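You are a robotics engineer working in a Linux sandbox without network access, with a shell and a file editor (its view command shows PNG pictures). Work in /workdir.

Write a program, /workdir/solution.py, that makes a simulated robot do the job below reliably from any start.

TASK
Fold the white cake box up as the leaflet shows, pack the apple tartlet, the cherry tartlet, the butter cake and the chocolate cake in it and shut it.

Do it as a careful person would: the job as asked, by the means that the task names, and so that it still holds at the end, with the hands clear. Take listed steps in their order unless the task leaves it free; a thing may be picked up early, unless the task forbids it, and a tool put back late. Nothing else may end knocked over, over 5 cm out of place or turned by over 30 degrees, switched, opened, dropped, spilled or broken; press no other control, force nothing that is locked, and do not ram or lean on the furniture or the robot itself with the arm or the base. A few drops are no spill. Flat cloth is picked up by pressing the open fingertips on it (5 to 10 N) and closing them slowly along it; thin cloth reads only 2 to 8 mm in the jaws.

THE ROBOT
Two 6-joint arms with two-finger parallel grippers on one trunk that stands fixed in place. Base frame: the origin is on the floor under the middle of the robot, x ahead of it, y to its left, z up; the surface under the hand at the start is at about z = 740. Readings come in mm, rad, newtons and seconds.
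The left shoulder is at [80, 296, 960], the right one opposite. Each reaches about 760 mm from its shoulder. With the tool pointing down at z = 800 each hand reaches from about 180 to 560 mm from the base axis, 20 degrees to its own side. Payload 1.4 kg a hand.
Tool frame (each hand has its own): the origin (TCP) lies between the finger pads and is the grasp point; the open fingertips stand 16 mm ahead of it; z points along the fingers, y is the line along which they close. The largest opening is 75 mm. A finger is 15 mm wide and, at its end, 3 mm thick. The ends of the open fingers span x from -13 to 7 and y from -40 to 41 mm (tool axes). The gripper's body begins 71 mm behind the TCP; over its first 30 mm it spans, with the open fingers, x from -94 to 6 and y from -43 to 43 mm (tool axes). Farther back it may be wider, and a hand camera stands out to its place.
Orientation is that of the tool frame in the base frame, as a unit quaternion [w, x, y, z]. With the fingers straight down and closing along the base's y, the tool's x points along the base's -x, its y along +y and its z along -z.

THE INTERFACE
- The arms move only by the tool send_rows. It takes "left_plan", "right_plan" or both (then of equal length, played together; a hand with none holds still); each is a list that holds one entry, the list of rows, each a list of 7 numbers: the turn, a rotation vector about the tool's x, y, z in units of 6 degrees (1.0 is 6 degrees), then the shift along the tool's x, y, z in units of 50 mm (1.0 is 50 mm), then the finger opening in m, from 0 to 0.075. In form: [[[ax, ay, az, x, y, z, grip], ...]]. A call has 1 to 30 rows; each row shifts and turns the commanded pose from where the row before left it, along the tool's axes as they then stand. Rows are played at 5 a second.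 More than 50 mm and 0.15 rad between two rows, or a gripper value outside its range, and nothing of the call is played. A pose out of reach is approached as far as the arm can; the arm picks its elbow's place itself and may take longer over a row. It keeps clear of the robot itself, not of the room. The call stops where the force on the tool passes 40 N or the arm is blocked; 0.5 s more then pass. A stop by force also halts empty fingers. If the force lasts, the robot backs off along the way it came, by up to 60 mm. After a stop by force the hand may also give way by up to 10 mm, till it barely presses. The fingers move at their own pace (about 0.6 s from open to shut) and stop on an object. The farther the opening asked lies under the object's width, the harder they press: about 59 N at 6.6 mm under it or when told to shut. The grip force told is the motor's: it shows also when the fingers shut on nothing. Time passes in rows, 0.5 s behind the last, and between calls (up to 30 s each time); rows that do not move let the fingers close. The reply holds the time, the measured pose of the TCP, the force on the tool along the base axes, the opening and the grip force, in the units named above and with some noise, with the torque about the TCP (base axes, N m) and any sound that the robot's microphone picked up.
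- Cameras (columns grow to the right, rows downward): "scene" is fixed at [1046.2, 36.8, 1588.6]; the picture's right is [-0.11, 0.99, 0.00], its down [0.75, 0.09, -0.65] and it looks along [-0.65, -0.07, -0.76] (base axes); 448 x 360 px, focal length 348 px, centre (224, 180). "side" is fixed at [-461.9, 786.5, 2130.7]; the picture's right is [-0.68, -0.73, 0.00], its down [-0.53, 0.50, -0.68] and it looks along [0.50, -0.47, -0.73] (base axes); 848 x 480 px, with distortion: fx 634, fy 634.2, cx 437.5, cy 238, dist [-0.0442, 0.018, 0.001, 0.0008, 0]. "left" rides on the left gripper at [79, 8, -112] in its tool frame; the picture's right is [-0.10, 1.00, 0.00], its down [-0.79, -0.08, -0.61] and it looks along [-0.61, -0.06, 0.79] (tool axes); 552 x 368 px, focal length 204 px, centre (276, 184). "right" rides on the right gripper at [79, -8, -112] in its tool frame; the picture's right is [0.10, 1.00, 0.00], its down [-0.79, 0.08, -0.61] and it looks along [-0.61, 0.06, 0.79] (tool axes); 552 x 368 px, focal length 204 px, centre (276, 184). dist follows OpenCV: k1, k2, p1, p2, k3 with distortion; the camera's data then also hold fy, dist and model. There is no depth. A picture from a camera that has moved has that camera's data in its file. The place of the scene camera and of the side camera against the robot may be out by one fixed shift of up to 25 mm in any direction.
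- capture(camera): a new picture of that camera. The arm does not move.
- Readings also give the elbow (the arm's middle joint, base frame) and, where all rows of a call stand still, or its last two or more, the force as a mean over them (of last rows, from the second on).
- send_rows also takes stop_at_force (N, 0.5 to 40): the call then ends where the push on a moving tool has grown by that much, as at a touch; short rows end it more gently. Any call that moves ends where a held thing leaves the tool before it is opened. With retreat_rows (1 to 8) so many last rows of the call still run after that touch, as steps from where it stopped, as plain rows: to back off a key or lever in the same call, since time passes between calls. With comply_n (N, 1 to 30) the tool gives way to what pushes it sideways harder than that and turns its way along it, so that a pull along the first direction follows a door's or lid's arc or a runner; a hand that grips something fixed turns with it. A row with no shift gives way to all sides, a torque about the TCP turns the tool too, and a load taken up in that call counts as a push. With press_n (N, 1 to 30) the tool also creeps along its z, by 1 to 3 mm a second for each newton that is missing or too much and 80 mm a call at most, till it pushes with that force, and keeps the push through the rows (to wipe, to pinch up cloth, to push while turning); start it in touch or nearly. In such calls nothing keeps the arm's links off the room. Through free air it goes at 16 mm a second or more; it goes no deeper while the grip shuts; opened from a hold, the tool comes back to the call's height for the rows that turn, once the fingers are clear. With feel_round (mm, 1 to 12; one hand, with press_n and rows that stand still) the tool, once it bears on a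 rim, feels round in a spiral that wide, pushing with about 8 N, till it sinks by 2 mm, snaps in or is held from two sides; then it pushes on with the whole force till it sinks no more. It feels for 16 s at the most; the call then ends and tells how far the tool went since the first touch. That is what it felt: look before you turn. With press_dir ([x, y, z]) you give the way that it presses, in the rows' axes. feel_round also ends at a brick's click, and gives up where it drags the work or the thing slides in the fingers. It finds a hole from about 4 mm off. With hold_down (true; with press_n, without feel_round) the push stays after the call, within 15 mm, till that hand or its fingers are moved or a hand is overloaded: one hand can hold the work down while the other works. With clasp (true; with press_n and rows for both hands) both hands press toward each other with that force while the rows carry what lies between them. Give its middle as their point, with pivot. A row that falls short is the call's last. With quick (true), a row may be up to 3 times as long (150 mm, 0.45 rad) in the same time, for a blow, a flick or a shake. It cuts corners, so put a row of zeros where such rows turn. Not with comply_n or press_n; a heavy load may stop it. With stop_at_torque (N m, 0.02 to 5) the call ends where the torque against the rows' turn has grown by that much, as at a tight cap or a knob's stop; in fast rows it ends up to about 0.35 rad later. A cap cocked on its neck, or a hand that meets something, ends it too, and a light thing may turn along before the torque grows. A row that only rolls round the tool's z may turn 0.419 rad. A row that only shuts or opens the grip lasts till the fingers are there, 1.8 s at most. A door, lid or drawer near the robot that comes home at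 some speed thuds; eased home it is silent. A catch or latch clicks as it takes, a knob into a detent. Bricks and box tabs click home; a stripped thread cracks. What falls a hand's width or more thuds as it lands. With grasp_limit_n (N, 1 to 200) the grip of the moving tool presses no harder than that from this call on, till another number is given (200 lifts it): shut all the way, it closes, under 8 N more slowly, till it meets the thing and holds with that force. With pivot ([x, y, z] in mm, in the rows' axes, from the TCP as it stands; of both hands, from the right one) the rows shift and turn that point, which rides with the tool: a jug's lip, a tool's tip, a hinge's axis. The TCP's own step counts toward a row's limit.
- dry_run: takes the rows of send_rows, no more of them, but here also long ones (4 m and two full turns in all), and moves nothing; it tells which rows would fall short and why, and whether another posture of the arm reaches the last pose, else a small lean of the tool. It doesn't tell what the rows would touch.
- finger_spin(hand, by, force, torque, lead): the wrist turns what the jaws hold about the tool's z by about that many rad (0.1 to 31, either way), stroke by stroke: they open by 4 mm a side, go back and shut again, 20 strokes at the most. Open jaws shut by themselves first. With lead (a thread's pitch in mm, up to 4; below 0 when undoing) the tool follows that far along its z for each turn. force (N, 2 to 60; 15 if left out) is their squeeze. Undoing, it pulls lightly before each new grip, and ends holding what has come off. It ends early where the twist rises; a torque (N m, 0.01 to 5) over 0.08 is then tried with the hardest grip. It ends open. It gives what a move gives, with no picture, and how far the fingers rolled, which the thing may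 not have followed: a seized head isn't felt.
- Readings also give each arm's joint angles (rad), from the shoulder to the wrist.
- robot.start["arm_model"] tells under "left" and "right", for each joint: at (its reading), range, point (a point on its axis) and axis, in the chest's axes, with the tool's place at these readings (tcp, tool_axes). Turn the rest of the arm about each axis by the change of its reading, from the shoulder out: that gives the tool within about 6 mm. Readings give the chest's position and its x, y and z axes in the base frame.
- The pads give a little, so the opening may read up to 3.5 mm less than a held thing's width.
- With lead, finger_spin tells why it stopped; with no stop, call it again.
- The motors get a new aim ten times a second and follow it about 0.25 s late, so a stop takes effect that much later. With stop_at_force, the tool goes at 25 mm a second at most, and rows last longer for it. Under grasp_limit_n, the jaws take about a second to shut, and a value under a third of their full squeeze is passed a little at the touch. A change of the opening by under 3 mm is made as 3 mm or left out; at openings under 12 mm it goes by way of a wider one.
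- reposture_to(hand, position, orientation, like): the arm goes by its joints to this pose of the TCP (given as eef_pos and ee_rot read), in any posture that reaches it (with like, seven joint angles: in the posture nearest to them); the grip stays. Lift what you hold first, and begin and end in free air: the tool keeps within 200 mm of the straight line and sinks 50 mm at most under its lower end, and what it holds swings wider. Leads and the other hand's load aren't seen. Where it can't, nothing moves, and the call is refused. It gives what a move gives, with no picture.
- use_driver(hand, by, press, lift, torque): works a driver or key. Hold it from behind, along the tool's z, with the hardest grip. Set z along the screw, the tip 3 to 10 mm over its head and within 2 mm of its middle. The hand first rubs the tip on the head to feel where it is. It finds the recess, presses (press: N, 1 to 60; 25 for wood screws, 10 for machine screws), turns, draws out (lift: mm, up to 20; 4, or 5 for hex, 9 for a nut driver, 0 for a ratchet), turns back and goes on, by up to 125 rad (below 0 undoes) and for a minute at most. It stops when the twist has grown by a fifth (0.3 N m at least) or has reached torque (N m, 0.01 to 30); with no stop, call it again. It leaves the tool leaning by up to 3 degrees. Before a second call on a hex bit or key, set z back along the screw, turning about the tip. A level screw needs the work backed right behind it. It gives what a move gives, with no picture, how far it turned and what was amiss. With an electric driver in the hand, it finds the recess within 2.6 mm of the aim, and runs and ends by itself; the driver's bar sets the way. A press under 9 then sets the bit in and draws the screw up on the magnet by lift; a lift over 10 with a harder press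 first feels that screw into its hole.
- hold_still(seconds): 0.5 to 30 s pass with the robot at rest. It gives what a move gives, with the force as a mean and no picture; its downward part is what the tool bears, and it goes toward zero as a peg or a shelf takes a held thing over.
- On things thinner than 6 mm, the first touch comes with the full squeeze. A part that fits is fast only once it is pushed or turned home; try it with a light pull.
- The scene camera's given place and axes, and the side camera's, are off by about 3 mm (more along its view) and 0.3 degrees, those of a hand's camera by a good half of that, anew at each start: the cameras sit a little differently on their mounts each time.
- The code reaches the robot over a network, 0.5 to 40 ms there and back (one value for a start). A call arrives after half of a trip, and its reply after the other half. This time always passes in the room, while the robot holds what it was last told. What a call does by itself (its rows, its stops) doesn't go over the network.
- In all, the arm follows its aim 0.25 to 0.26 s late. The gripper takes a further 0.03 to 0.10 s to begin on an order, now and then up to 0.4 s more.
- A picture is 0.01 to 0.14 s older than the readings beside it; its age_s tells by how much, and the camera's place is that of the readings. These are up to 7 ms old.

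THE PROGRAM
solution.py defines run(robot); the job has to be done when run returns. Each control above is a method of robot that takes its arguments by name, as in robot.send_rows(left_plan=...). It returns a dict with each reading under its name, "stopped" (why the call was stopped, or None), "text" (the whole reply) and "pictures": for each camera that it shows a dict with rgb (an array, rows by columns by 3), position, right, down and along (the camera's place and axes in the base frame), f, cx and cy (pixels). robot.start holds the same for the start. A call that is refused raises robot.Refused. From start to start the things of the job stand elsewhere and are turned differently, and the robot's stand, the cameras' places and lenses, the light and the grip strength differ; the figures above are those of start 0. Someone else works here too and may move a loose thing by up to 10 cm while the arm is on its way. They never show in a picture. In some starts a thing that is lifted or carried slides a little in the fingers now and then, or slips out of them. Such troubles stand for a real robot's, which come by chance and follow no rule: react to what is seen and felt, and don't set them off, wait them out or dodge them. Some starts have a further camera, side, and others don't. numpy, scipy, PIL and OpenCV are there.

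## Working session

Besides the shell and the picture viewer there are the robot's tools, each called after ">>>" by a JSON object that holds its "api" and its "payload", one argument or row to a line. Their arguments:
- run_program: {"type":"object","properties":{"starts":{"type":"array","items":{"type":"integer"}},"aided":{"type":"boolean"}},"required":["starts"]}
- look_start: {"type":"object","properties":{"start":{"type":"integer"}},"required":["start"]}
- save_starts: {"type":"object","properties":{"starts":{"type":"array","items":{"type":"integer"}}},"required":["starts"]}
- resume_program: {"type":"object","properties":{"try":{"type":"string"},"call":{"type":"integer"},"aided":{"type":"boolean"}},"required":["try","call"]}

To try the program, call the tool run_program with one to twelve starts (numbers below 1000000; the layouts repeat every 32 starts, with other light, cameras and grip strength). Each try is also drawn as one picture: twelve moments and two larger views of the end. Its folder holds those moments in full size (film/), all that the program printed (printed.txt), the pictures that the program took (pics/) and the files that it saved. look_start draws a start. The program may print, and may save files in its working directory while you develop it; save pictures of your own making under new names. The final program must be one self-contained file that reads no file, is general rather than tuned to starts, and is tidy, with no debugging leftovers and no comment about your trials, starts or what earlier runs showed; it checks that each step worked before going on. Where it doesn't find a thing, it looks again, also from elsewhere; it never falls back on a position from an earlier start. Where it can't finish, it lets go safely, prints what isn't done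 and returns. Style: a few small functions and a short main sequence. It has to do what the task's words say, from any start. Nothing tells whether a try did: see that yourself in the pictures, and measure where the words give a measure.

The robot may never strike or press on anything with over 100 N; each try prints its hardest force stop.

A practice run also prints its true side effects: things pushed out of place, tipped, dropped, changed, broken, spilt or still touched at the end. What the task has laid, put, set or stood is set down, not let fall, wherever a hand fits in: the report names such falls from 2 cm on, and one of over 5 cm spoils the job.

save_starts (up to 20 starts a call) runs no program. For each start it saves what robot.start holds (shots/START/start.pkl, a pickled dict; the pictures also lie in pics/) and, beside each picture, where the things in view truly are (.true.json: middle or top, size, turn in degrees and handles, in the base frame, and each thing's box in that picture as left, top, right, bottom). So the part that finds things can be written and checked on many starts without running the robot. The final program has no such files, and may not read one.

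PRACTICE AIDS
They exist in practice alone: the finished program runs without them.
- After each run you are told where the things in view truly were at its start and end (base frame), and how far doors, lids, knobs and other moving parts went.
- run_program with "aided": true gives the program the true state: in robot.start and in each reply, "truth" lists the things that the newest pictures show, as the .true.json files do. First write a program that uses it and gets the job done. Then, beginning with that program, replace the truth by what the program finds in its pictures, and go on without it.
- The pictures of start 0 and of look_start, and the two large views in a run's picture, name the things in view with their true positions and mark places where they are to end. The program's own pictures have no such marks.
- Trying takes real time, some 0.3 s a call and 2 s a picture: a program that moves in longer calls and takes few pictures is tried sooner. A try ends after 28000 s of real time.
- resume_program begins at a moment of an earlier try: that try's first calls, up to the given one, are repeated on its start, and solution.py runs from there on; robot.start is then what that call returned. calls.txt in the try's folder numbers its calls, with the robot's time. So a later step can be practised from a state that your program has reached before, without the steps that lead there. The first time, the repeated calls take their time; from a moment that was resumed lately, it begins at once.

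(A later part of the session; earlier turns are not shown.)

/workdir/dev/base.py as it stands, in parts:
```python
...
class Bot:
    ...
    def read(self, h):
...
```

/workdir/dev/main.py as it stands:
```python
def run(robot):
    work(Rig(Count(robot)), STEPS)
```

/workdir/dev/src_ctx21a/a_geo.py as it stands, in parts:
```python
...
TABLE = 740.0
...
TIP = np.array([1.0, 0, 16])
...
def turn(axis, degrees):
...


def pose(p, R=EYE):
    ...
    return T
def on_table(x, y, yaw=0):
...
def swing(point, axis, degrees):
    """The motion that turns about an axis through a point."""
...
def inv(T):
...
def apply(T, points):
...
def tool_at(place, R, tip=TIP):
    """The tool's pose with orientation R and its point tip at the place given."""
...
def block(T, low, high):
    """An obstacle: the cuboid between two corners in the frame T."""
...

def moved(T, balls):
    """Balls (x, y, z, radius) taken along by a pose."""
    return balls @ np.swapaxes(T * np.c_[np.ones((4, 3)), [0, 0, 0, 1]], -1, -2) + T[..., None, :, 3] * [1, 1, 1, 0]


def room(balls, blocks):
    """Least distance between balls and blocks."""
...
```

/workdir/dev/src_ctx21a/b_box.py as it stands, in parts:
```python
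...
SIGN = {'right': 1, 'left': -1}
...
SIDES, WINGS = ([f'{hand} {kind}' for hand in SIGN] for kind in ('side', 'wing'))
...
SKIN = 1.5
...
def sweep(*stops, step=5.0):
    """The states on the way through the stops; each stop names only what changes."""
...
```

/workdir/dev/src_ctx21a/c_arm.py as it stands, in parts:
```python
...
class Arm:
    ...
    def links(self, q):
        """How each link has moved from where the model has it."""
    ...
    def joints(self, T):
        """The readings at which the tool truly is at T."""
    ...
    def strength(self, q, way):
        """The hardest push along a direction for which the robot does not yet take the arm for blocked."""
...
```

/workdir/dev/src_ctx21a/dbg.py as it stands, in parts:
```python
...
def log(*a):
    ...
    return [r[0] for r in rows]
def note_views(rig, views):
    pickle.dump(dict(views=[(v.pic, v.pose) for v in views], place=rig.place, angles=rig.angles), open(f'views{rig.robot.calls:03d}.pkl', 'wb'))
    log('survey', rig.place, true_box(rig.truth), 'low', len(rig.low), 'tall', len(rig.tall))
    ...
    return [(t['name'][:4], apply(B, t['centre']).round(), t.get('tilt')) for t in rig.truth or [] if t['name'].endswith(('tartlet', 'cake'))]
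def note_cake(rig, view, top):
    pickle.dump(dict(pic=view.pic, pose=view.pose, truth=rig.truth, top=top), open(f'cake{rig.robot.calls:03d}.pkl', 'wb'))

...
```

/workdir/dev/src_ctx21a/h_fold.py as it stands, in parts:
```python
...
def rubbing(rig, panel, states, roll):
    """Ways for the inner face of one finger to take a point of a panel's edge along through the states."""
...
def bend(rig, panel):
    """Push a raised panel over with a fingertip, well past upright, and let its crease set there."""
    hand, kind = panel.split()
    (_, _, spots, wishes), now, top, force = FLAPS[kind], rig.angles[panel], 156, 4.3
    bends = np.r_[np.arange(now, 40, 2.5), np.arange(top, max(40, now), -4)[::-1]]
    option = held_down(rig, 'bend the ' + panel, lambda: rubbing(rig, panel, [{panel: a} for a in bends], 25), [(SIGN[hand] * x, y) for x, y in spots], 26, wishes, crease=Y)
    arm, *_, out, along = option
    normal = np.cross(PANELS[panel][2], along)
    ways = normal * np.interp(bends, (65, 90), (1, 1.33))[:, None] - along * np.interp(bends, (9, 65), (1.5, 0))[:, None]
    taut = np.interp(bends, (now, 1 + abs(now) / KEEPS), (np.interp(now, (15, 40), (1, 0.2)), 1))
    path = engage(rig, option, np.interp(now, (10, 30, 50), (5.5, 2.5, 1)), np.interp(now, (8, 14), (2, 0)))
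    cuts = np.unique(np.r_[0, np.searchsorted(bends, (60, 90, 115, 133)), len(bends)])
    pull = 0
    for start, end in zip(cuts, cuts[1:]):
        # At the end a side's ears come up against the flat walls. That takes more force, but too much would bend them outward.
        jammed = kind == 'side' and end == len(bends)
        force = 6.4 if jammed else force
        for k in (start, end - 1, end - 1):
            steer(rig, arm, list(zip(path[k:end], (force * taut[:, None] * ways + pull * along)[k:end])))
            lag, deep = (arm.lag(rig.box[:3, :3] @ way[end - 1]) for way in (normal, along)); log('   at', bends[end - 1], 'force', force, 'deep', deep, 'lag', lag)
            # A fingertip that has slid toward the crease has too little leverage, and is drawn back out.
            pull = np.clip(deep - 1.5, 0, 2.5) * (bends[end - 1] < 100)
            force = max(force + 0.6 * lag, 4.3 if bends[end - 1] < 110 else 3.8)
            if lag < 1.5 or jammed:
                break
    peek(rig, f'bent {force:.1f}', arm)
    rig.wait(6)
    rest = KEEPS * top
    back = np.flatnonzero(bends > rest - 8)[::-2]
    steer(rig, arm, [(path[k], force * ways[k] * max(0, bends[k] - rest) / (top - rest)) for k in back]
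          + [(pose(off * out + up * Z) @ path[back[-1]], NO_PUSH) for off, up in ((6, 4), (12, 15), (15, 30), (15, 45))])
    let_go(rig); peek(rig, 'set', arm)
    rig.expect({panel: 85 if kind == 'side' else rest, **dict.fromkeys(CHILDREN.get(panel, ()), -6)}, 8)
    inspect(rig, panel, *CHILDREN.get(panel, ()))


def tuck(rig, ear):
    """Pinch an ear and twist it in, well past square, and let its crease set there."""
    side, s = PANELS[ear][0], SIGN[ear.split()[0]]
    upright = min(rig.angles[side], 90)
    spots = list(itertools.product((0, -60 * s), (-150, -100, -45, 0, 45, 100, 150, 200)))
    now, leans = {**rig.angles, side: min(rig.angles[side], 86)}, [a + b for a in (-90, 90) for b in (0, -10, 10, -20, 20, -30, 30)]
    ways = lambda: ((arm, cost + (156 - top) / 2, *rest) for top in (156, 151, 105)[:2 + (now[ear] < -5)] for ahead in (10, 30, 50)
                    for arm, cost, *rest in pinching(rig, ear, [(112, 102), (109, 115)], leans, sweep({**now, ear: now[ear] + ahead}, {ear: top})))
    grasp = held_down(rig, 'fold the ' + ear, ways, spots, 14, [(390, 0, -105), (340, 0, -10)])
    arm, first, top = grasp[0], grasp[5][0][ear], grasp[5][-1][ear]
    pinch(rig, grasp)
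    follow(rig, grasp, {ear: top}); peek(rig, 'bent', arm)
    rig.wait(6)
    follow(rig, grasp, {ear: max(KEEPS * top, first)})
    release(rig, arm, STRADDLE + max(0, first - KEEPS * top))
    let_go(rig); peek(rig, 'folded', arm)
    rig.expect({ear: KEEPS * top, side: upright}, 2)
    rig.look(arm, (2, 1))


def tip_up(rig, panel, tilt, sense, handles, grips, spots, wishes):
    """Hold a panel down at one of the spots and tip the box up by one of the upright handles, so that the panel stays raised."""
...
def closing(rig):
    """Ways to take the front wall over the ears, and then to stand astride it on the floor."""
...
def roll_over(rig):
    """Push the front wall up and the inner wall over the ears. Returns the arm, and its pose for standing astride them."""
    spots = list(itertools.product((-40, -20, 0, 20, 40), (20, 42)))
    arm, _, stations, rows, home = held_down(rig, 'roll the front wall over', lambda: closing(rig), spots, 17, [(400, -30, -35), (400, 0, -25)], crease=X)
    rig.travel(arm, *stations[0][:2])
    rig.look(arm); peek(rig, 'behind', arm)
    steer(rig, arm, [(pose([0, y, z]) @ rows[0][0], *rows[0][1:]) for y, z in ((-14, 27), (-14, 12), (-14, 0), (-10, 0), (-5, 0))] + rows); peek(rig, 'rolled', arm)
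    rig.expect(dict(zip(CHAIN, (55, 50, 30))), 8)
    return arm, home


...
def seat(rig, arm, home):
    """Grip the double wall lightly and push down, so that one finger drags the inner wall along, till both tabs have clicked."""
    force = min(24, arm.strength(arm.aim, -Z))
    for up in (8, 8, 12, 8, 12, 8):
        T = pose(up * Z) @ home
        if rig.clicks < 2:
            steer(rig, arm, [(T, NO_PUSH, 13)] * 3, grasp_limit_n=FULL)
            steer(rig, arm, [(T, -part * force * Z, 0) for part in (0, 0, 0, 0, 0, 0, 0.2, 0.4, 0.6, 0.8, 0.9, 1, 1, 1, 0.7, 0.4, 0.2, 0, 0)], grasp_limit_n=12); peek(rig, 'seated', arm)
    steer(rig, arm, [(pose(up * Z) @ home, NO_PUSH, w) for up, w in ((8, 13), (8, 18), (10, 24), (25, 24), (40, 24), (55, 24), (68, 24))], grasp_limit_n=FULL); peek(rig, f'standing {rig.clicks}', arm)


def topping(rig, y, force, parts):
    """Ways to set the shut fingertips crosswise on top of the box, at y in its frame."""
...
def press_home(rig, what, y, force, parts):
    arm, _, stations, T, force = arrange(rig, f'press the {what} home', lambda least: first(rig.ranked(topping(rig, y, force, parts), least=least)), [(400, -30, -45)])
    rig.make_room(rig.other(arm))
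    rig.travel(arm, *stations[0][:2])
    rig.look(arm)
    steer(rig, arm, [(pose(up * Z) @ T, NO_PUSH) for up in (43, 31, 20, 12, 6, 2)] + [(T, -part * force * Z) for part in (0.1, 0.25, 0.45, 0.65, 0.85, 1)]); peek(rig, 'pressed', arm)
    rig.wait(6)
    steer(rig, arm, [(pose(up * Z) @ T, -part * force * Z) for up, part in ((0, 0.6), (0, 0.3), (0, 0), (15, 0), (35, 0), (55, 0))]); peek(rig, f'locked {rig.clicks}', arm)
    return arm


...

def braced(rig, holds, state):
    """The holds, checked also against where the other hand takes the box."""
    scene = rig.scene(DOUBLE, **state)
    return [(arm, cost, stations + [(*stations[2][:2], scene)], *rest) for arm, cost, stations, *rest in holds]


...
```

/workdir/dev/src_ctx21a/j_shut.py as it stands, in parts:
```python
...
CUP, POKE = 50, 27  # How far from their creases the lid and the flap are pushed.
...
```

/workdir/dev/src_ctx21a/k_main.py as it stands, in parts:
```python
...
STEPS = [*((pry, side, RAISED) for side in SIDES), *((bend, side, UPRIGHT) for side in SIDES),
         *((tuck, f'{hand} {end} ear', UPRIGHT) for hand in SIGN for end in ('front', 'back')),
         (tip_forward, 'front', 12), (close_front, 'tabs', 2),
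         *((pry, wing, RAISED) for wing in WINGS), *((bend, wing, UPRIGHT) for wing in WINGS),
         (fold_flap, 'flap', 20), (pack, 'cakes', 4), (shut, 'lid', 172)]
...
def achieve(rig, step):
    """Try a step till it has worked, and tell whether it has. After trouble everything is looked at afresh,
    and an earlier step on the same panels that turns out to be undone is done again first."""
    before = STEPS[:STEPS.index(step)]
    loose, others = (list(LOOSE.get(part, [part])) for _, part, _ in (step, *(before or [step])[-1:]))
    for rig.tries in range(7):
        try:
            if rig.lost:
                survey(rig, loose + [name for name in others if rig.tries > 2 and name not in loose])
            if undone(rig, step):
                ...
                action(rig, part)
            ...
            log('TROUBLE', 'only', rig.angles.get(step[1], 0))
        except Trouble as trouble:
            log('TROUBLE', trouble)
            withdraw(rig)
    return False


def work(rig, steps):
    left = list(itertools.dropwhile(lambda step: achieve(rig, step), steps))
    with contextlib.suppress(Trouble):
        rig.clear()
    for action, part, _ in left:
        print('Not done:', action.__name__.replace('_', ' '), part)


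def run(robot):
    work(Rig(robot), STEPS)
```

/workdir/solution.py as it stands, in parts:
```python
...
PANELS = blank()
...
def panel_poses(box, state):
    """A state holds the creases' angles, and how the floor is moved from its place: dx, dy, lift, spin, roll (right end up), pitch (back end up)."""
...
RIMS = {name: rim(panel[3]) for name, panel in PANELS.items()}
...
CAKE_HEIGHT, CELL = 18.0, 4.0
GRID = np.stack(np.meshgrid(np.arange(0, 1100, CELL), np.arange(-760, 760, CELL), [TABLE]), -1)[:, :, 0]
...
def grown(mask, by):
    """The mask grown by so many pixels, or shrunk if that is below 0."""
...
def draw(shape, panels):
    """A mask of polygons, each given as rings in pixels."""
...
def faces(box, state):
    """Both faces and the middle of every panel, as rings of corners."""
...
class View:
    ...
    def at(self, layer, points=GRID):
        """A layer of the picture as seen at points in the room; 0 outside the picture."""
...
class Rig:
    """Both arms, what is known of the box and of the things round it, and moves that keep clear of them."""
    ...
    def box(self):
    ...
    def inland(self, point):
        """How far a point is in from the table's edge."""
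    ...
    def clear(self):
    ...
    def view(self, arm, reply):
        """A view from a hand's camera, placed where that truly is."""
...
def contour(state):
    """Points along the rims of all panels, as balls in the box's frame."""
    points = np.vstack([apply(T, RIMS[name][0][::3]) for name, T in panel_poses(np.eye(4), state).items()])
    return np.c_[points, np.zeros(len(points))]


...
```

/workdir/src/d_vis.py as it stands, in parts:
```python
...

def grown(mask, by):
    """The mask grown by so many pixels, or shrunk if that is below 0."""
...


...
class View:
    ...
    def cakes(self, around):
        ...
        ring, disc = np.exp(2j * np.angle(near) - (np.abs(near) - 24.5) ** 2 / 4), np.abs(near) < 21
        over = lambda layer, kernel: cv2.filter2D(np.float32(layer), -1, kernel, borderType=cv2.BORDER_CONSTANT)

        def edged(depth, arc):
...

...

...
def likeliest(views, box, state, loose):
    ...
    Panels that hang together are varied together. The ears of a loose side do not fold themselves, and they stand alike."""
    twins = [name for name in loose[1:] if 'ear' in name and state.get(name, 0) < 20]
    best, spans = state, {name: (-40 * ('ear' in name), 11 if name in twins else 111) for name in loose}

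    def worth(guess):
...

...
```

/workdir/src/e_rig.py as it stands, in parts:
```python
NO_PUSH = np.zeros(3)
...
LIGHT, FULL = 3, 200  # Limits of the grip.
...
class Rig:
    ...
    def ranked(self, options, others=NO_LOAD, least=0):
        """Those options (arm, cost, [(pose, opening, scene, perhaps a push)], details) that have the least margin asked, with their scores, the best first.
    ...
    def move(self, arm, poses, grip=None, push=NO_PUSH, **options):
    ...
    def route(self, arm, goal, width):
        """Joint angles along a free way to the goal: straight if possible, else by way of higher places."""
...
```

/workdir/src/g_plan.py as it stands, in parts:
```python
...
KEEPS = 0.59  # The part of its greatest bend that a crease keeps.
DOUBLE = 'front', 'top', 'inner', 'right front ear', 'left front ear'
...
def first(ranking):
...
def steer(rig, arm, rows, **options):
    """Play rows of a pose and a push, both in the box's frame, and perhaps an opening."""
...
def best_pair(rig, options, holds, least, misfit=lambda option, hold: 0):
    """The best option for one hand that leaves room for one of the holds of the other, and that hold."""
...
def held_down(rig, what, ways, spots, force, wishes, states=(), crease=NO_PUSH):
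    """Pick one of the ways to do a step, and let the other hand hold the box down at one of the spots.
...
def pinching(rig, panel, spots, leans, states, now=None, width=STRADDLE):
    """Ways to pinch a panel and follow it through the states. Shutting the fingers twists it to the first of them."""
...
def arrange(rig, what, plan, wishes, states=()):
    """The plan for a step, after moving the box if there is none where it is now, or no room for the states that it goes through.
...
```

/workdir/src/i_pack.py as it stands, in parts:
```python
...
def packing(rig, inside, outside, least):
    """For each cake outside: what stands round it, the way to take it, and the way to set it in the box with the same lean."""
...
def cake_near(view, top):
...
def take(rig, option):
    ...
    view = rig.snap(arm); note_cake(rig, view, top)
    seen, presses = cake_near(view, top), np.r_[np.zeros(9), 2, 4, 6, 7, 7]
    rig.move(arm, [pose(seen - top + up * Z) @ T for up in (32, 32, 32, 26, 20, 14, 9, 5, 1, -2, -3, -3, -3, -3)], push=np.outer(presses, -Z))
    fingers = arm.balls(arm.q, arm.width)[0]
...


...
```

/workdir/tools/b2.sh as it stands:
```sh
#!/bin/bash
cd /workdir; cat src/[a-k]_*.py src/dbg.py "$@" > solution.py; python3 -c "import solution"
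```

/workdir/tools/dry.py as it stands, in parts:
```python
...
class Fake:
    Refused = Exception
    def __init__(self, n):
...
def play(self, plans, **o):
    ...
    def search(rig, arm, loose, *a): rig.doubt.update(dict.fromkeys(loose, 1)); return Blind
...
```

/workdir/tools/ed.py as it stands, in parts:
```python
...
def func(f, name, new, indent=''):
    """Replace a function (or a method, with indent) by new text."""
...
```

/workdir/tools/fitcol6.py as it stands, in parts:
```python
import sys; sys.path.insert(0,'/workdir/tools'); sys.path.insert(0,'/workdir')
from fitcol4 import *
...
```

```bash
cd /workdir && cat > /tmp/e.py <<'E'
import sys; sys.path.insert(0,'/workdir/tools'); from ed import *
sub('d_vis', """    twins = [name for name in loose[1:] if 'ear' in name and state.get(name, 0) < 20]
    best, spans = state, {name: (-40 * ('ear' in name), 11 if name in twins else 111) for name in loose}
""", """    unfolded = [name for name in loose[1:] if 'ear' in name and state.get(name, 0) < 20]
    twins = [name for name in unfolded if PANELS[name][0] == loose[0]]
    best, spans = state, {name: (-40 * ('ear' in name), 11 if name in unfolded else 111) for name in loose}
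""")
sub('a_geo', '''def moved(T, balls):''', '''def dots(points):
    """Points as balls (x, y, z, radius) of no size."""
    return np.c_[points, np.zeros(len(points))]


def moved(T, balls):''')
sub('a_geo', '"""Balls (x, y, z, radius) taken along by a pose."""', '"""Balls taken along by a pose."""')
sub('g_plan', """    points = np.vstack([apply(T, RIMS[name][0][::3]) for name, T in panel_poses(np.eye(4), state).items()])
    return np.c_[points, np.zeros(len(points))]
""", """    return dots(np.vstack([apply(T, RIMS[name][0][::3]) for name, T in panel_poses(np.eye(4), state).items()]))
""")
func('f_find', 'chart', '''
def cells(points):
    return (points[:, :2] - GRID[0, 0, :2]) / CELL


def outlines(mask):
    """The outlines, on the table, of a mask over the grid."""
    rings = cv2.findContours(np.uint8(mask), cv2.RETR_EXTERNAL, cv2.CHAIN_APPROX_SIMPLE)[0]
    return [np.float32(CELL * ring[:, 0] + GRID[0, 0, :2]) for ring in rings]


def walls(ring):
    """Upright blocks along those sides of an outline that are within reach."""
    corners, middle = cv2.approxPolyDP(ring, 12, True)[:, 0], dots([(350, y, TABLE) for y in (-150, 0, 150)])
    for a, b in zip(corners, np.roll(corners, -1, 0)):
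        wall = block(on_table(*a, np.degrees(np.arctan2(*(b - a)[::-1]))), (0, -5, 0), (np.linalg.norm(b - a), 5, 300))
        if room(middle, wall) < 450:
            yield wall


def chart(rig, views):
    """Map the table and what stands on it: that is wherever no view shows the table, but for the box.
    Small warm-coloured things are low boards with cakes; large ones are taken to be tall. What is hidden now stays on the map."""
    bare = sum(view.at(grown(grown(view.table, -1), 1)) for view in views) > 0.5
    bare |= grown(draw(bare.shape, [[cells(rings[0])] for rings in faces(rig.box, rig.angles)]), 2)
    new = rig.table is None
    if new:
        rig.table = cv2.convexHull(max(outlines(grown(bare, -4)), key=cv2.contourArea))[:, 0]
    taken, warm = draw(bare.shape, [[cells(rig.table)]]) & ~bare, sum(view.at(view.warm) for view in views) > 0.5
    before, rig.low = rig.low, []
    for ring in outlines(grown(grown(taken, -4), 4)):
        centre, size, yaw = cv2.minAreaRect(ring)
        if np.prod(size) < 5e4 and rig.inland(centre) > 30 and warm[draw(bare.shape, [[cells(ring)]]) > 0].mean() > 0.2:
            rig.low.append(block(on_table(*centre, yaw), np.r_[size, 0] / -2 - (3, 3, 0), np.r_[size, 56] / 2 + (3, 3, 0)))
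        elif new and np.prod(size) > 2e4:
            rig.tall += walls(ring)
    hidden = dots(GRID[grown(taken, -2)] + 14 * Z)[:, None]
    hidden = hidden[room(hidden, rig.low) > 0]
    rig.low += [low for low in before if np.sum(room(hidden, low) < 0) * CELL ** 2 > 1.5 * low[0, 4] * low[1, 4]]
''')
sub('k_main', """        except Trouble as trouble:
            log('TROUBLE', trouble)
""", """        except (Trouble, rig.robot.Refused) as trouble:
            log('TROUBLE', trouble)
            print('Letting go and looking again:', trouble)
""")
s = open('/workdir/src/k_main.py').read()
s = s[:s.index('def work(')] + '''def run(robot):
    rig = Rig(robot)
    left = list(itertools.dropwhile(lambda step: achieve(rig, step), STEPS))
    with contextlib.suppress(Trouble, robot.Refused):
        rig.clear()
    for action, part, _ in left:
        print(f"Not done: {action.__name__.replace('_', ' ')} ({part})")
'''
open('/workdir/src/k_main.py', 'w').write(s)
open('/workdir/src/dbg.py', 'a').write('''
def work(rig, steps):
    left = list(itertools.dropwhile(lambda step: achieve(rig, step), steps))
    with contextlib.suppress(Trouble):
        rig.clear()
    for action, part, _ in left:
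        print('Not done:', action.__name__.replace('_', ' '), part)
''')
s = open('/workdir/src/a_geo.py').read()
open('/workdir/src/a_geo.py', 'w').write('''"""Fold a flat cake box up, pack four cakes in it and shut it.

The box is a model of panels and creases that is laid over the pictures of the hands' cameras. That tells where it is,
how its creases stand, and how far the arms are from their readings. Each step of the leaflet picks, among many ways to
do it, one that both arms can reach, moves the box if there is none, and is measured before the next one begins.
"""
''' + s)
E
python3 /tmp/e.py; cat > tools/strip.py <<'E'
"""strip.py [-log] : build the final solution.py from src without debugging statements (-log keeps log/record/save, drops only peeks)."""
import ast, glob, re, sys
text = '\n\n\n'.join(open(f).read().strip('\n') for f in sorted(glob.glob('/workdir/src/[a-k]_*.py'))) + '\n'
CALLS = {'log', 'peek', 'save', 'record', 'note_views', 'note_cake'}
ATTRS = {'stats', 'pic', 'truth', 'last'}
def debug(n):
    return (isinstance(n, ast.Expr) and isinstance(n.value, ast.Call) and getattr(n.value.func, 'id', '') in CALLS
            or isinstance(n, ast.Assign) and getattr(n.targets[0], 'attr', '') in ATTRS)
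lines = text.split('\n')
for n in sorted(filter(debug, ast.walk(ast.parse(text))), key=lambda n: (-n.lineno, -n.col_offset)):
    assert n.lineno == n.end_lineno
    l = lines[n.lineno - 1].encode(); before, after = l[:n.col_offset].decode(), l[n.end_col_offset:].decode()
    if before.strip(): lines[n.lineno - 1] = before.rstrip('; ') + after
    elif after.strip(): lines[n.lineno - 1] = before + after.lstrip('; ')
    else: del lines[n.lineno - 1]
text = re.sub(r'\n{4,}', '\n\n\n', '\n'.join(lines))
open(sys.argv[1] if sys.argv[1:] else '/workdir/solution.py', 'w').write(text)
E
python3 tools/strip.py /tmp/final.py && cd /tmp && python3 -c "import final" && wc final.py && grep -n "truth\|log(\|peek\|pickle\|;" final.py | grep -v '"""\|#' | head -20; awk 'length($0)>150{print NR": "length($0)}' final.py | wc -l;  awk 'length($0)>140{print NR": "$0}' final.py
```

```text
 1784 13568 96327 final.py
394:    return np.log((rgb[..., 2] + 8) / (rgb[..., 0] + 8))
452:            even = np.ptp(np.log(sample(self.rgb, across) + 8), axis=1).max(1) < 0.2
482:            light = np.log(self.at(self.rgb, grid - depth * Z) + 12)
28
180:     """A state holds the creases' angles, and how the floor is moved from its place: dx, dy, lift, spin, roll (right end up), pitch (back end up)."""
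182:     poses = {'floor': box @ pose([dx, dy, lift + SKIN], turn(Z, spin)) @ swing(-86.5 * np.sign(roll) * X, -Y, roll) @ swing(-74 * np.sign(pitch) * Y, X, pitch)}
204:         for corners in [[(s * 82, a), (s * x, b)] for x, a, b in ((94, 127, 250), (107, 138, 245), (121.5, 160, 240))] if 'wing' in name else [outline]:
288:         fold = np.arccos(np.clip((abs(reach) ** 2 - abs(upper) ** 2 - abs(fore) ** 2) / (2 * abs(upper * fore)), -1, 1)) + np.angle(fore / upper)
293:         """Degrees left to the nearest joint limit. A stretched elbow counts as one, since the readings of pose and force go astray there."""
297:         """The torque on each joint, in N m, of forces along one direction at points (x, y, z, 1) times their size that ride on the links."""
367:         return np.min([0.17 / np.abs(give).max(-1), 135 / np.linalg.norm(change[..., 3], axis=-1), 0.4 / np.linalg.norm(change[..., :3], axis=(-1, -2))], 0)
431:         self.table, self.warm = (blue > 0.55 * table + 0.45 * white) & (self.rgb[..., 2] > 60), (blue < table - 0.66) & (self.rgb[..., 0] > 70)
466:             shape = draw((201, 201), [[(cast(ring) - place[:2]) / CELL + 100 for ring in rings] for rings in faces(on_table(*place[:2], yaw), state)[1::3]]) > 0
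468:             fit = cv2.filter2D(evidence, -1, sum(k * part / (1 + part.sum()) for k, part in ((1, shape), (1, inner), (-2, outer))), borderType=cv2.BORDER_CONSTANT)
475:         """The warm-coloured cylinders of a cake's size whose tops are near a point and at its height: how sure they are, how much green they have, and their places."""
624:         """Those options (arm, cost, [(pose, opening, scene, perhaps a push)], details) that have the least margin asked, with their scores, the best first.
642:         return sorted(((margin - option[1] - 4 * self.tries * self.random.random(), option) for margin, option in zip(margins, options) if margin >= least), key=lambda pair: -pair[0])
662:             short = re.search(r'row (\d+).*short by ([\d.]+) mm', ' '.join(str(self.reply[key]) for key in self.reply if 'out of reach' in key))
685:         plans = {arm: list(zip(arm.joints(np.array(poses)), np.broadcast_to(arm.grip if grip is None else grip, len(poses)), np.broadcast_to(push, (len(poses), 3))))
721:         if not self.play({arm: [(q, grip, NO_PUSH) for q in self.route(arm, arm.joints(T), max(grip, len(arm.load) and arm.width))]}, grasp_limit_n=LIGHT if len(arm.load) else FULL):
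832:     """Measure panels from where they stand out best against the table, till the first of them is known well. A surprise takes a second view."""
910:     """Look into the box and at the low things, if need be from more sides. Returns the cakes' tops: those on the left first, and there the lighter."""
952:     """Ways for the other hand's shut fingers to hold the box down on the table at one of the spots, well away from what the option raises."""
962:             yield arm, np.interp(lean, (0, 35, 44), (0, 1.75, 6)) + force - able, [(pose(45 * Z) @ T, 0, now), (pose(6 * Z) @ T, 0, scene, -able * Z)], inv(rig.box) @ T, able
1003:     steer(rig, holder, [(pose(up * Z) @ G, NO_PUSH) for up in (35, 25, 16, 9, 4, 1, 0)] + [(G, -part * force * Z) for part in (0.1, 0.25, 0.45, 0.6, 0.7)])
1054:     rig.together({way[0]: ([F[way[3]] @ way[4] for F in frames], None, force) for way, force in ((grasp, push), (helper, -0.5 * push - 2 * Z)) if way})
1089:     """At which places the blank lies well on the table and clear of the things round it. Near its own place it may be as close to them as now."""
1214:             yield arm, abs(lean) / 4 + cost, [(rig.box @ T, width, scenes[k], rig.box[:3, :3] @ push) for T, k, push in stations], foot, path, out, along
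1218:     """Feel for the table beside the panel's edge, and bring the fingertip against the edge. Returns its path, set to the table's height as felt."""
1255:     option = held_down(rig, 'bend the ' + panel, lambda: rubbing(rig, panel, [{panel: a} for a in bends], 25), [(SIGN[hand] * x, y) for x, y in spots], 26, wishes, crease=Y)
1292:                     for arm, cost, *rest in pinching(rig, ear, [(112, 102), (109, 115)], leans, sweep({**now, ear: now[ear] + ahead}, {ear: top})))
1325:     tip_up(rig, front, 'pitch', 1, SIDES, [(110, y) for y in (20, 45, 58)], [(x, -108) for x in (0, -35, 35, -68, 68)], [(480, 0, -70), (420, 0, -50), (400, 0, -25)])
1339:     return tool_at(tip, roll @ R, TIP + flip * (width / 2 + 2) * Y), force * (F[:3, 2] + np.interp(total, (55, 85), (1, 0)) * F[:3, 1]), width
1343:     """For a wall that has been rolled over before, one finger behind it and the other tilted up to come down on the inner wall: pose, push, opening."""
1353:         hand, states = rolling, sweep(now, bent(min(now['front'] + 18, 90), 7, 6), bent(90, 7, 6), bent(90, 90, 10), bent(90, 90, 25), step=3.5)
1355:         hand, states = straddling, sweep({**now, 'tilt': 40, 'width': 75}, bent(90), {'width': 52}, {**bent(90, 90, 25), 'tilt': 0, 'width': 40}, step=3.5)
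1369:     arm, _, stations, rows, home = held_down(rig, 'roll the front wall over', lambda: closing(rig), spots, 17, [(400, -30, -35), (400, 0, -25)], crease=X)
1392:             steer(rig, arm, [astride(height(arm.q) + 3, push, width) for push, width in ((6, 16), (3, 16), (2, 22), (2, 29), (2, 36), (4, 36), (6, 36))])
1404:             steer(rig, arm, [(T, -part * force * Z, 0) for part in (0, 0, 0, 0, 0, 0, 0.2, 0.4, 0.6, 0.8, 0.9, 1, 1, 1, 0.7, 0.4, 0.2, 0, 0)], grasp_limit_n=12)
1405:     steer(rig, arm, [(pose(up * Z) @ home, NO_PUSH, w) for up, w in ((8, 13), (8, 18), (10, 24), (25, 24), (40, 24), (55, 24), (68, 24))], grasp_limit_n=FULL)
1418:     arm, _, stations, T, force = arrange(rig, f'press the {what} home', lambda least: first(rig.ranked(topping(rig, y, force, parts), least=least)), [(400, -30, -45)])
1422:     steer(rig, arm, [(pose(up * Z) @ T, NO_PUSH) for up in (43, 31, 20, 12, 6, 2)] + [(T, -part * force * Z) for part in (0.1, 0.25, 0.45, 0.65, 0.85, 1)])
1464:     holds = lambda _: braced(rig, pinching(rig, 'front', [(x, 95, 3.5) for x in (0, 55, -55)], range(-45, 46, 15), sweep(rig.angles, tipped)), {'back': 90, 'lid': 10})
1465:     grasp, hold = arrange(rig, 'fold the flap', lambda least: best_pair(rig, ways(), holds, least), [(390, 0, -75), (400, 0, -45), (400, 0, -15)], states)
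1490:     """The tops of the cakes that are in the box, in its frame, and of those still to be set. Till all are in, one that is off its berth has to move first."""
1517:                 sets = ((arm, cost + n / 2, *rest) for n, berth in enumerate(berths) for _, cost, *rest in gripping(arm, berth, lean, 60, scene))
1541:     rig.move(arm, [pose(seen - top + up * Z) @ T for up in (32, 32, 32, 26, 20, 14, 9, 5, 1, -2, -3, -3, -3, -3)], push=np.outer(presses, -Z))
1574:     plans = arrange(rig, 'pack the cakes', lambda least: packing(rig, inside, outside, least), [(390, 0, -75), (400, 0, -15)]) if outside else []
1667:         poke = 160 / POKE * (state['flap'] - seen['flap']) / (max(105, seen['flap'] / KEEPS) - seen['flap']) * square_to('flap', state) + more
```

```bash
cd /workdir && cat > /tmp/wrap.py <<'E'
import sys, glob
FILES = {f: open(f).read() for f in glob.glob('/workdir/src/[a-k]_*.py')}
def brk(before, after, pad=None):
    """Break a line between two pieces of text; continue under the innermost open bracket (or with pad spaces)."""
    hits = [(f, s.index(before + ' ' + after)) for f, s in FILES.items() if before + ' ' + after in s]
    assert len(hits) == 1 and FILES[hits[0][0]].count(before + ' ' + after) == 1, (before, after, hits)
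    f, i = hits[0]; s = FILES[f]; j = i + len(before); start = s.rfind('\n', 0, j) + 1; head = s[start:j]
    if pad is None:
        if '"""' in head or not any(c in head for c in '(['): pad = len(head) - len(head.lstrip())
        else:
            stack = []
            for k, c in enumerate(head):
                if c in '([{': stack.append(k)
                elif c in ')]}' and stack: stack.pop()
            pad = stack[-1] + 1 if stack else len(head) - len(head.lstrip())
    FILES[f] = s[:j] + '\n' + ' ' * pad + s[j + 1:]
def sub(a, b):
    hits = [f for f, s in FILES.items() if a in s]; assert len(hits) == 1 and FILES[hits[0]].count(a) == 1, a
    FILES[hits[0]] = FILES[hits[0]].replace(a, b)
brk("is moved from its place:", "dx, dy")
sub("""    poses = {'floor': box @ pose([dx, dy, lift + SKIN], turn(Z, spin)) @ swing(-86.5 * np.sign(roll) * X, -Y, roll) @ swing(-74 * np.sign(pitch) * Y, X, pitch)}
""", """    tipped = swing(-86.5 * np.sign(roll) * X, -Y, roll) @ swing(-74 * np.sign(pitch) * Y, X, pitch)
    poses = {'floor': box @ pose([dx, dy, lift + SKIN], turn(Z, spin)) @ tipped}
""")
sub("""        for corners in [[(s * 82, a), (s * x, b)] for x, a, b in ((94, 127, 250), (107, 138, 245), (121.5, 160, 240))] if 'wing' in name else [outline]:
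""", """        tapering = [[(s * 82, a), (s * x, b)] for x, a, b in ((94, 127, 250), (107, 138, 245), (121.5, 160, 240))]
        for corners in tapering if 'wing' in name else [outline]:
""")
sub("""        fold = np.arccos(np.clip((abs(reach) ** 2 - abs(upper) ** 2 - abs(fore) ** 2) / (2 * abs(upper * fore)), -1, 1)) + np.angle(fore / upper)
""", """        cosine = (abs(reach) ** 2 - abs(upper) ** 2 - abs(fore) ** 2) / (2 * abs(upper * fore))
        fold = np.arccos(np.clip(cosine, -1, 1)) + np.angle(fore / upper)
""")
brk("Degrees left to the nearest joint limit.", "A stretched")
sub('"""The torque on each joint, in N m, of forces along one direction at points (x, y, z, 1) times their size that ride on the links."""',
    '"""The torque on each joint, in N m, of forces along one direction.\n        Each link bears one, given as its point (x, y, z, 1) times its size."""')
brk("135 / np.linalg.norm(change[..., 3], axis=-1),", "0.4 /")
sub("""        self.table, self.warm = (blue > 0.55 * table + 0.45 * white) & (self.rgb[..., 2] > 60), (blue < table - 0.66) & (self.rgb[..., 0] > 70)
""", """        self.table = (blue > 0.55 * table + 0.45 * white) & (self.rgb[..., 2] > 60)
        self.warm = (blue < table - 0.66) & (self.rgb[..., 0] > 70)
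""")
sub("""            shape = draw((201, 201), [[(cast(ring) - place[:2]) / CELL + 100 for ring in rings] for rings in faces(on_table(*place[:2], yaw), state)[1::3]]) > 0
""", """            panels = faces(on_table(*place[:2], yaw), state)[1::3]
            shape = draw((201, 201), [[(cast(ring) - place[:2]) / CELL + 100 for ring in rings] for rings in panels]) > 0
""")
sub("""            fit = cv2.filter2D(evidence, -1, sum(k * part / (1 + part.sum()) for k, part in ((1, shape), (1, inner), (-2, outer))), borderType=cv2.BORDER_CONSTANT)
""", """            fit = over(evidence, sum(k * part / (1 + part.sum()) for k, part in ((1, shape), (1, inner), (-2, outer))))
""")
sub("""        over = lambda layer, kernel: cv2.filter2D(np.float32(layer), -1, kernel, borderType=cv2.BORDER_CONSTANT)
""", "")
sub("def grown(mask, by):", '''def over(layer, kernel):
    """How well a kernel agrees with a layer at each place."""
    return cv2.filter2D(np.float32(layer), -1, kernel, borderType=cv2.BORDER_CONSTANT)


def grown(mask, by):''')
brk("near a point and at its height:", "how sure")
sub("""that have the least margin asked, with their scores, the best first.
        After failed tries the scores are partly drawn by lot, so that another way gets its turn.""", """that have the least margin asked,
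        with their scores, the best first. After a failure the scores are partly drawn by lot, so that another way gets its turn.""")
sub("""        return sorted(((margin - option[1] - 4 * self.tries * self.random.random(), option) for margin, option in zip(margins, options) if margin >= least), key=lambda pair: -pair[0])
""", """        scored = [(margin - option[1] - 4 * self.tries * self.random.random(), option)
                  for margin, option in zip(margins, options) if margin >= least]
        return sorted(scored, key=lambda pair: -pair[0])
""")
sub("""            short = re.search(r'row (\\d+).*short by ([\\d.]+) mm', ' '.join(str(self.reply[key]) for key in self.reply if 'out of reach' in key))
""", """            notes = ' '.join(str(self.reply[key]) for key in self.reply if 'out of reach' in key)
            short = re.search(r'row (\\d+).*short by ([\\d.]+) mm', notes)
""")
brk("np.broadcast_to(arm.grip if grip is None else grip, len(poses)),", "np.broadcast_to(push")
sub("""        if not self.play({arm: [(q, grip, NO_PUSH) for q in self.route(arm, arm.joints(T), max(grip, len(arm.load) and arm.width))]}, grasp_limit_n=LIGHT if len(arm.load) else FULL):
""", """        way = self.route(arm, arm.joints(T), max(grip, len(arm.load) and arm.width))
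        if not self.play({arm: [(q, grip, NO_PUSH) for q in way]}, grasp_limit_n=LIGHT if len(arm.load) else FULL):
""")
brk("till the first of them is known well.", "A surprise")
brk("if need be from more sides.", "Returns the cakes")
brk("on the table at one of the spots,", "well away")
sub("""            yield arm, np.interp(lean, (0, 35, 44), (0, 1.75, 6)) + force - able, [(pose(45 * Z) @ T, 0, now), (pose(6 * Z) @ T, 0, scene, -able * Z)], inv(rig.box) @ T, able
""", """            stations = [(pose(45 * Z) @ T, 0, now), (pose(6 * Z) @ T, 0, scene, -able * Z)]
            yield arm, np.interp(lean, (0, 35, 44), (0, 1.75, 6)) + force - able, stations, inv(rig.box) @ T, able
""")
brk("for up in (35, 25, 16, 9, 4, 1, 0)]", "+ [(G,")
brk("None, force)", "for way, force in")
brk("clear of the things round it.", "Near its own")
sub("""            yield arm, abs(lean) / 4 + cost, [(rig.box @ T, width, scenes[k], rig.box[:3, :3] @ push) for T, k, push in stations], foot, path, out, along
""", """            placed = [(rig.box @ T, width, scenes[k], rig.box[:3, :3] @ push) for T, k, push in stations]
            yield arm, abs(lean) / 4 + cost, placed, foot, path, out, along
""")
brk("bring the fingertip against the edge.", "Returns its path")
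sub("""    option = held_down(rig, 'bend the ' + panel, lambda: rubbing(rig, panel, [{panel: a} for a in bends], 25), [(SIGN[hand] * x, y) for x, y in spots], 26, wishes, crease=Y)
""", """    ways = lambda: rubbing(rig, panel, [{panel: a} for a in bends], 25)
    option = held_down(rig, 'bend the ' + panel, ways, [(SIGN[hand] * x, y) for x, y in spots], 26, wishes, crease=Y)
""")
sub("    ways = normal * np.interp(bends, (65, 90)", "    pushes = normal * np.interp(bends, (65, 90)")
sub("(force * taut[:, None] * ways + pull", "(force * taut[:, None] * pushes + pull")
sub("force * ways[k] * max(0,", "force * pushes[k] * max(0,")
sub("""    ways = lambda: ((arm, cost + (156 - top) / 2, *rest) for top in (156, 151, 105)[:2 + (now[ear] < -5)] for ahead in (10, 30, 50)
                    for arm, cost, *rest in pinching(rig, ear, [(112, 102), (109, 115)], leans, sweep({**now, ear: now[ear] + ahead}, {ear: top})))
""", """
    def ways():
        for top, ahead in itertools.product((156, 151, 105)[:2 + (now[ear] < -5)], (10, 30, 50)):
            states = sweep({**now, ear: now[ear] + ahead}, {ear: top})
            for arm, cost, *rest in pinching(rig, ear, [(112, 102), (109, 115)], leans, states):
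                yield arm, cost + (156 - top) / 2, *rest

""")
sub("""    tip_up(rig, front, 'pitch', 1, SIDES, [(110, y) for y in (20, 45, 58)], [(x, -108) for x in (0, -35, 35, -68, 68)], [(480, 0, -70), (420, 0, -50), (400, 0, -25)])
""", """    grips, spots = [(110, y) for y in (20, 45, 58)], [(x, -108) for x in (0, -35, 35, -68, 68)]
    tip_up(rig, front, 'pitch', 1, SIDES, grips, spots, [(480, 0, -70), (420, 0, -50), (400, 0, -25)])
""")
sub("""    return tool_at(tip, roll @ R, TIP + flip * (width / 2 + 2) * Y), force * (F[:3, 2] + np.interp(total, (55, 85), (1, 0)) * F[:3, 1]), width
""", """    push = force * (F[:3, 2] + np.interp(total, (55, 85), (1, 0)) * F[:3, 1])
    return tool_at(tip, roll @ R, TIP + flip * (width / 2 + 2) * Y), push, width
""")
brk("one finger behind it and the other tilted up", "to come down")
sub("""        hand, states = rolling, sweep(now, bent(min(now['front'] + 18, 90), 7, 6), bent(90, 7, 6), bent(90, 90, 10), bent(90, 90, 25), step=3.5)
    else:
        hand, states = straddling, sweep({**now, 'tilt': 40, 'width': 75}, bent(90), {'width': 52}, {**bent(90, 90, 25), 'tilt': 0, 'width': 40}, step=3.5)
""", """        hand, stops = rolling, (now, bent(min(now['front'] + 18, 90), 7, 6), bent(90, 7, 6), bent(90, 90, 10), bent(90, 90, 25))
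    else:
        hand, stops = straddling, ({**now, 'tilt': 40, 'width': 75}, bent(90), {'width': 52}, {**bent(90, 90, 25), 'tilt': 0, 'width': 40})
    states = sweep(*stops, step=3.5)
""")
sub("""    spots = list(itertools.product((-40, -20, 0, 20, 40), (20, 42)))
    arm, _, stations, rows, home = held_down(rig, 'roll the front wall over', lambda: closing(rig), spots, 17, [(400, -30, -35), (400, 0, -25)], crease=X)
""", """    spots, wishes = list(itertools.product((-40, -20, 0, 20, 40), (20, 42))), [(400, -30, -35), (400, 0, -25)]
    arm, _, stations, rows, home = held_down(rig, 'roll the front wall over', lambda: closing(rig), spots, 17, wishes, crease=X)
""")
brk("[astride(height(arm.q) + 3, push, width)", "for push, width in")
sub("""    force = min(24, arm.strength(arm.aim, -Z))
""", """    pushes = min(24, arm.strength(arm.aim, -Z)) * np.outer(np.r_[np.zeros(6), 0.2, 0.4, 0.6, 0.8, 0.9, 1, 1, 1, 0.7, 0.4, 0.2, 0, 0], -Z)
""")
sub("[(T, -part * force * Z, 0) for part in (0, 0, 0, 0, 0, 0, 0.2, 0.4, 0.6, 0.8, 0.9, 1, 1, 1, 0.7, 0.4, 0.2, 0, 0)]", "[(T, push, 0) for push in pushes]")
sub("""    steer(rig, arm, [(pose(up * Z) @ home, NO_PUSH, w) for up, w in ((8, 13), (8, 18), (10, 24), (25, 24), (40, 24), (55, 24), (68, 24))], grasp_limit_n=FULL)""",
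"""    off = (8, 13), (8, 18), (10, 24), (25, 24), (40, 24), (55, 24), (68, 24)
    steer(rig, arm, [(pose(up * Z) @ home, NO_PUSH, width) for up, width in off], grasp_limit_n=FULL)""")
sub("""    arm, _, stations, T, force = arrange(rig, f'press the {what} home', lambda least: first(rig.ranked(topping(rig, y, force, parts), least=least)), [(400, -30, -45)])
""", """    plan = lambda least: first(rig.ranked(topping(rig, y, force, parts), least=least))
    arm, _, stations, T, able = arrange(rig, f'press the {what} home', plan, [(400, -30, -45)])
""")
sub("for up in (43, 31, 20, 12, 6, 2)] + [(T, -part * force * Z)", "for up in (43, 31, 20, 12, 6, 2)]\n          + [(T, -part * able * Z)")
sub("[(pose(up * Z) @ T, -part * force * Z) for up, part in ((0, 0.6)", "[(pose(up * Z) @ T, -part * able * Z) for up, part in ((0, 0.6)")
sub('''def braced(rig, holds, state):
    """The holds, checked also against where the other hand takes the box."""
    scene = rig.scene(DOUBLE, **state)
''', '''def tipping(rig, tipped):
    """Ways to tip the box by its front wall that leave room for the lid to be stood up."""
    holds = pinching(rig, 'front', [(x, 95, 3.5) for x in (0, 55, -55)], range(-45, 46, 15), sweep(rig.angles, tipped))
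    scene = rig.scene(DOUBLE, back=90, lid=10)
''')
sub("""    holds = lambda _: braced(rig, pinching(rig, 'front', [(x, 95, 3.5) for x in (0, 55, -55)], range(-45, 46, 15), sweep(rig.angles, tipped)), {'back': 90, 'lid': 10})
    grasp, hold = arrange(rig, 'fold the flap', lambda least: best_pair(rig, ways(), holds, least), [(390, 0, -75), (400, 0, -45), (400, 0, -15)], states)
""", """    plan = lambda least: best_pair(rig, ways(), lambda _: tipping(rig, tipped), least)
    grasp, hold = arrange(rig, 'fold the flap', plan, [(390, 0, -75), (400, 0, -45), (400, 0, -15)], states)
""")
brk("and of those still to be set.", "Till all")
brk("for n, berth in enumerate(berths)", "for _, cost")
sub("""    seen, presses = cake_near(view, top), np.r_[np.zeros(9), 2, 4, 6, 7, 7]
    rig.move(arm, [pose(seen - top + up * Z) @ T for up in (32, 32, 32, 26, 20, 14, 9, 5, 1, -2, -3, -3, -3, -3)], push""", """    seen, heights, presses = cake_near(view, top), (32, 32, 32, 26, 20, 14, 9, 5, 1, -2, -3, -3, -3, -3), np.r_[np.zeros(9), 2, 4, 6, 7, 7]
    rig.move(arm, [pose(seen - top + up * Z) @ T for up in heights], push""")
sub("""    plans = arrange(rig, 'pack the cakes', lambda least: packing(rig, inside, outside, least), [(390, 0, -75), (400, 0, -15)]) if outside else []
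""", """    plan = functools.partial(packing, rig, inside, outside)
    plans = arrange(rig, 'pack the cakes', plan, [(390, 0, -75), (400, 0, -15)]) if outside else []
""")
sub("""        poke = 160 / POKE * (state['flap'] - seen['flap']) / (max(105, seen['flap'] / KEEPS) - seen['flap']) * square_to('flap', state) + more
""", """        sprung = (state['flap'] - seen['flap']) / (max(105, seen['flap'] / KEEPS) - seen['flap'])
        poke = 160 / POKE * sprung * square_to('flap', state) + more
""")
for f, s in FILES.items(): open(f, 'w').write(s)
E
cp /tmp/final.py /tmp/final_before.py; python3 /tmp/wrap.py && python3 tools/strip.py /tmp/final.py && cd /tmp && python3 -c "import final" && wc final.py; awk 'length($0)>140{print NR": "$0}' final.py; sed -n 70,140p /workdir/tools/dry.py
```

```text
 1831 13633 97067 final.py
EAR = float(os.environ.get('EAR', -2))
if not SEE:
    class Blind: fitted = True
    S.Rig.look = lambda *a, **k: Blind
    def search(rig, arm, loose, *a): rig.doubt.update(dict.fromkeys(loose, 1)); return Blind
    S.Rig.search = search
    def survey(rig, *a):
        r = getattr(rig.robot, 'r', rig.robot); r.t += 25; r.pics += 4
        if rig.table is None: rig.place = r.place
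        Fake.rig = rig; rig.reply = {}; rig.clear()
        chart(rig, []); rig.lost = False
    S.survey = survey
    def snap(rig, arm):
        r = getattr(rig.robot, 'r', rig.robot)
        class V: cakes = staticmethod(lambda p: [(1, -k, c + 9 * S.Z) for k, c in enumerate(r.cakes) if np.linalg.norm(c - p) < 100])
        rig.last = V
        return V
    S.Rig.snap = snap
S.peek = S.cheat = S.save = S.record = S.note_views = S.note_cake = S.true_cakes = lambda *a, **k: None
def one(n):
    out = []
    Fake.elbow, Fake.step = {}, ''
    S.log = lambda *a: setattr(Fake, 'step', a[1][:5] + a[2].split()[-1][:1]) if a[0] == 'STEP' else out.append(' '.join(str(round(float(v))) if isinstance(v, (float, np.floating)) else str(v) for v in a) + f' @{time.time() - t:.0f}') if str(a[0]).startswith(('plan', 'TROUBLE')) else None
    def withdraw(rig): raise S.Trouble(out[-1][8:] + ' after ' + ' '.join(([o for o in out if o.startswith('plan')] or ['-'])[-1].split('(')[0].split()[1:]) + f' at {rig.place.round()}')
    S.withdraw = withdraw
    r = Fake(n); t = time.time(); os.chdir('/tmp'); text = io.StringIO()
    try:
        with contextlib.redirect_stdout(text): S.run(r)
        end = text.getvalue().strip().replace('\n', ' / ') or 'ok'
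    except S.Trouble as e: end = 'TROUBLE ' + str(e)
    return f'{n}: {end} sim {r.t:.0f}s cpu {time.time() - t:.0f}s moves {sum(o.startswith("plan move [") for o in out)} ' + ' '.join(f'{k}{v:.0f}' for k, v in Fake.elbow.items() if v < 40) + (''.join('\n    ' + o for o in out) if V else '')
if __name__ == '__main__':
    ns = [int(a) for a in sys.argv[1:] if a[0] != '-'] or range(32)
    if '-p' in sys.argv:
        import cProfile, pstats, signal
        def stop(*a): raise S.Trouble('time')
        signal.signal(signal.SIGALRM, stop); signal.alarm(150)
        cProfile.run('print(one(ns[0]))', '/tmp/prof'); pstats.Stats('/tmp/prof').sort_stats('cumtime').print_stats(38); sys.exit()
    with Pool(2) as p:
        for line in p.imap(one, ns): print(line, flush=True)
```

```bash
cd /workdir && sed -i 's/^    Refused = Exception/    class Refused(Exception): pass/' tools/dry.py && tools/b2.sh dev/main.py && timeout 560 python3 tools/dry.py | cut -c1-150
```

```text
0: ok sim 1294s cpu 18s moves 8 packc:39
1: ok sim 1200s cpu 18s moves 7 pryw:34 pryw:inspect37
2: ok sim 1200s cpu 17s moves 7 pryw:37 bendw:39
3: ok sim 1207s cpu 19s moves 8 
4: ok sim 1289s cpu 21s moves 11 
5: ok sim 1216s cpu 19s moves 8 
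6: ok sim 1182s cpu 17s moves 6 
7: ok sim 1225s cpu 18s moves 8 closet:35
8: ok sim 1201s cpu 18s moves 8 
9: ok sim 1214s cpu 20s moves 8 
10: ok sim 1220s cpu 20s moves 7 
11: ok sim 1195s cpu 15s moves 6 bends:37 bends:inspect39
12: ok sim 1201s cpu 20s moves 8 
13: ok sim 1202s cpu 16s moves 6 
14: ok sim 1228s cpu 14s moves 6 tucke:39
15: ok sim 1311s cpu 18s moves 8 
16: ok sim 1220s cpu 20s moves 8 
17: ok sim 1195s cpu 20s moves 8 
18: ok sim 1225s cpu 14s moves 6 
19: ok sim 1192s cpu 18s moves 6 
20: ok sim 1163s cpu 17s moves 6 
21: ok sim 1191s cpu 15s moves 6 
22: ok sim 1260s cpu 22s moves 12 
23: ok sim 1210s cpu 16s moves 6 
24: ok sim 1223s cpu 17s moves 7 tucke:37
25: ok sim 1256s cpu 16s moves 7 
26: ok sim 1164s cpu 14s moves 6 
27: ok sim 1219s cpu 18s moves 8 
28: ok sim 1180s cpu 15s moves 6 tucke:38
29: ok sim 1223s cpu 22s moves 8 closet:37
30: ok sim 1201s cpu 15s moves 7 
31: ok sim 1299s cpu 34s moves 10 
```

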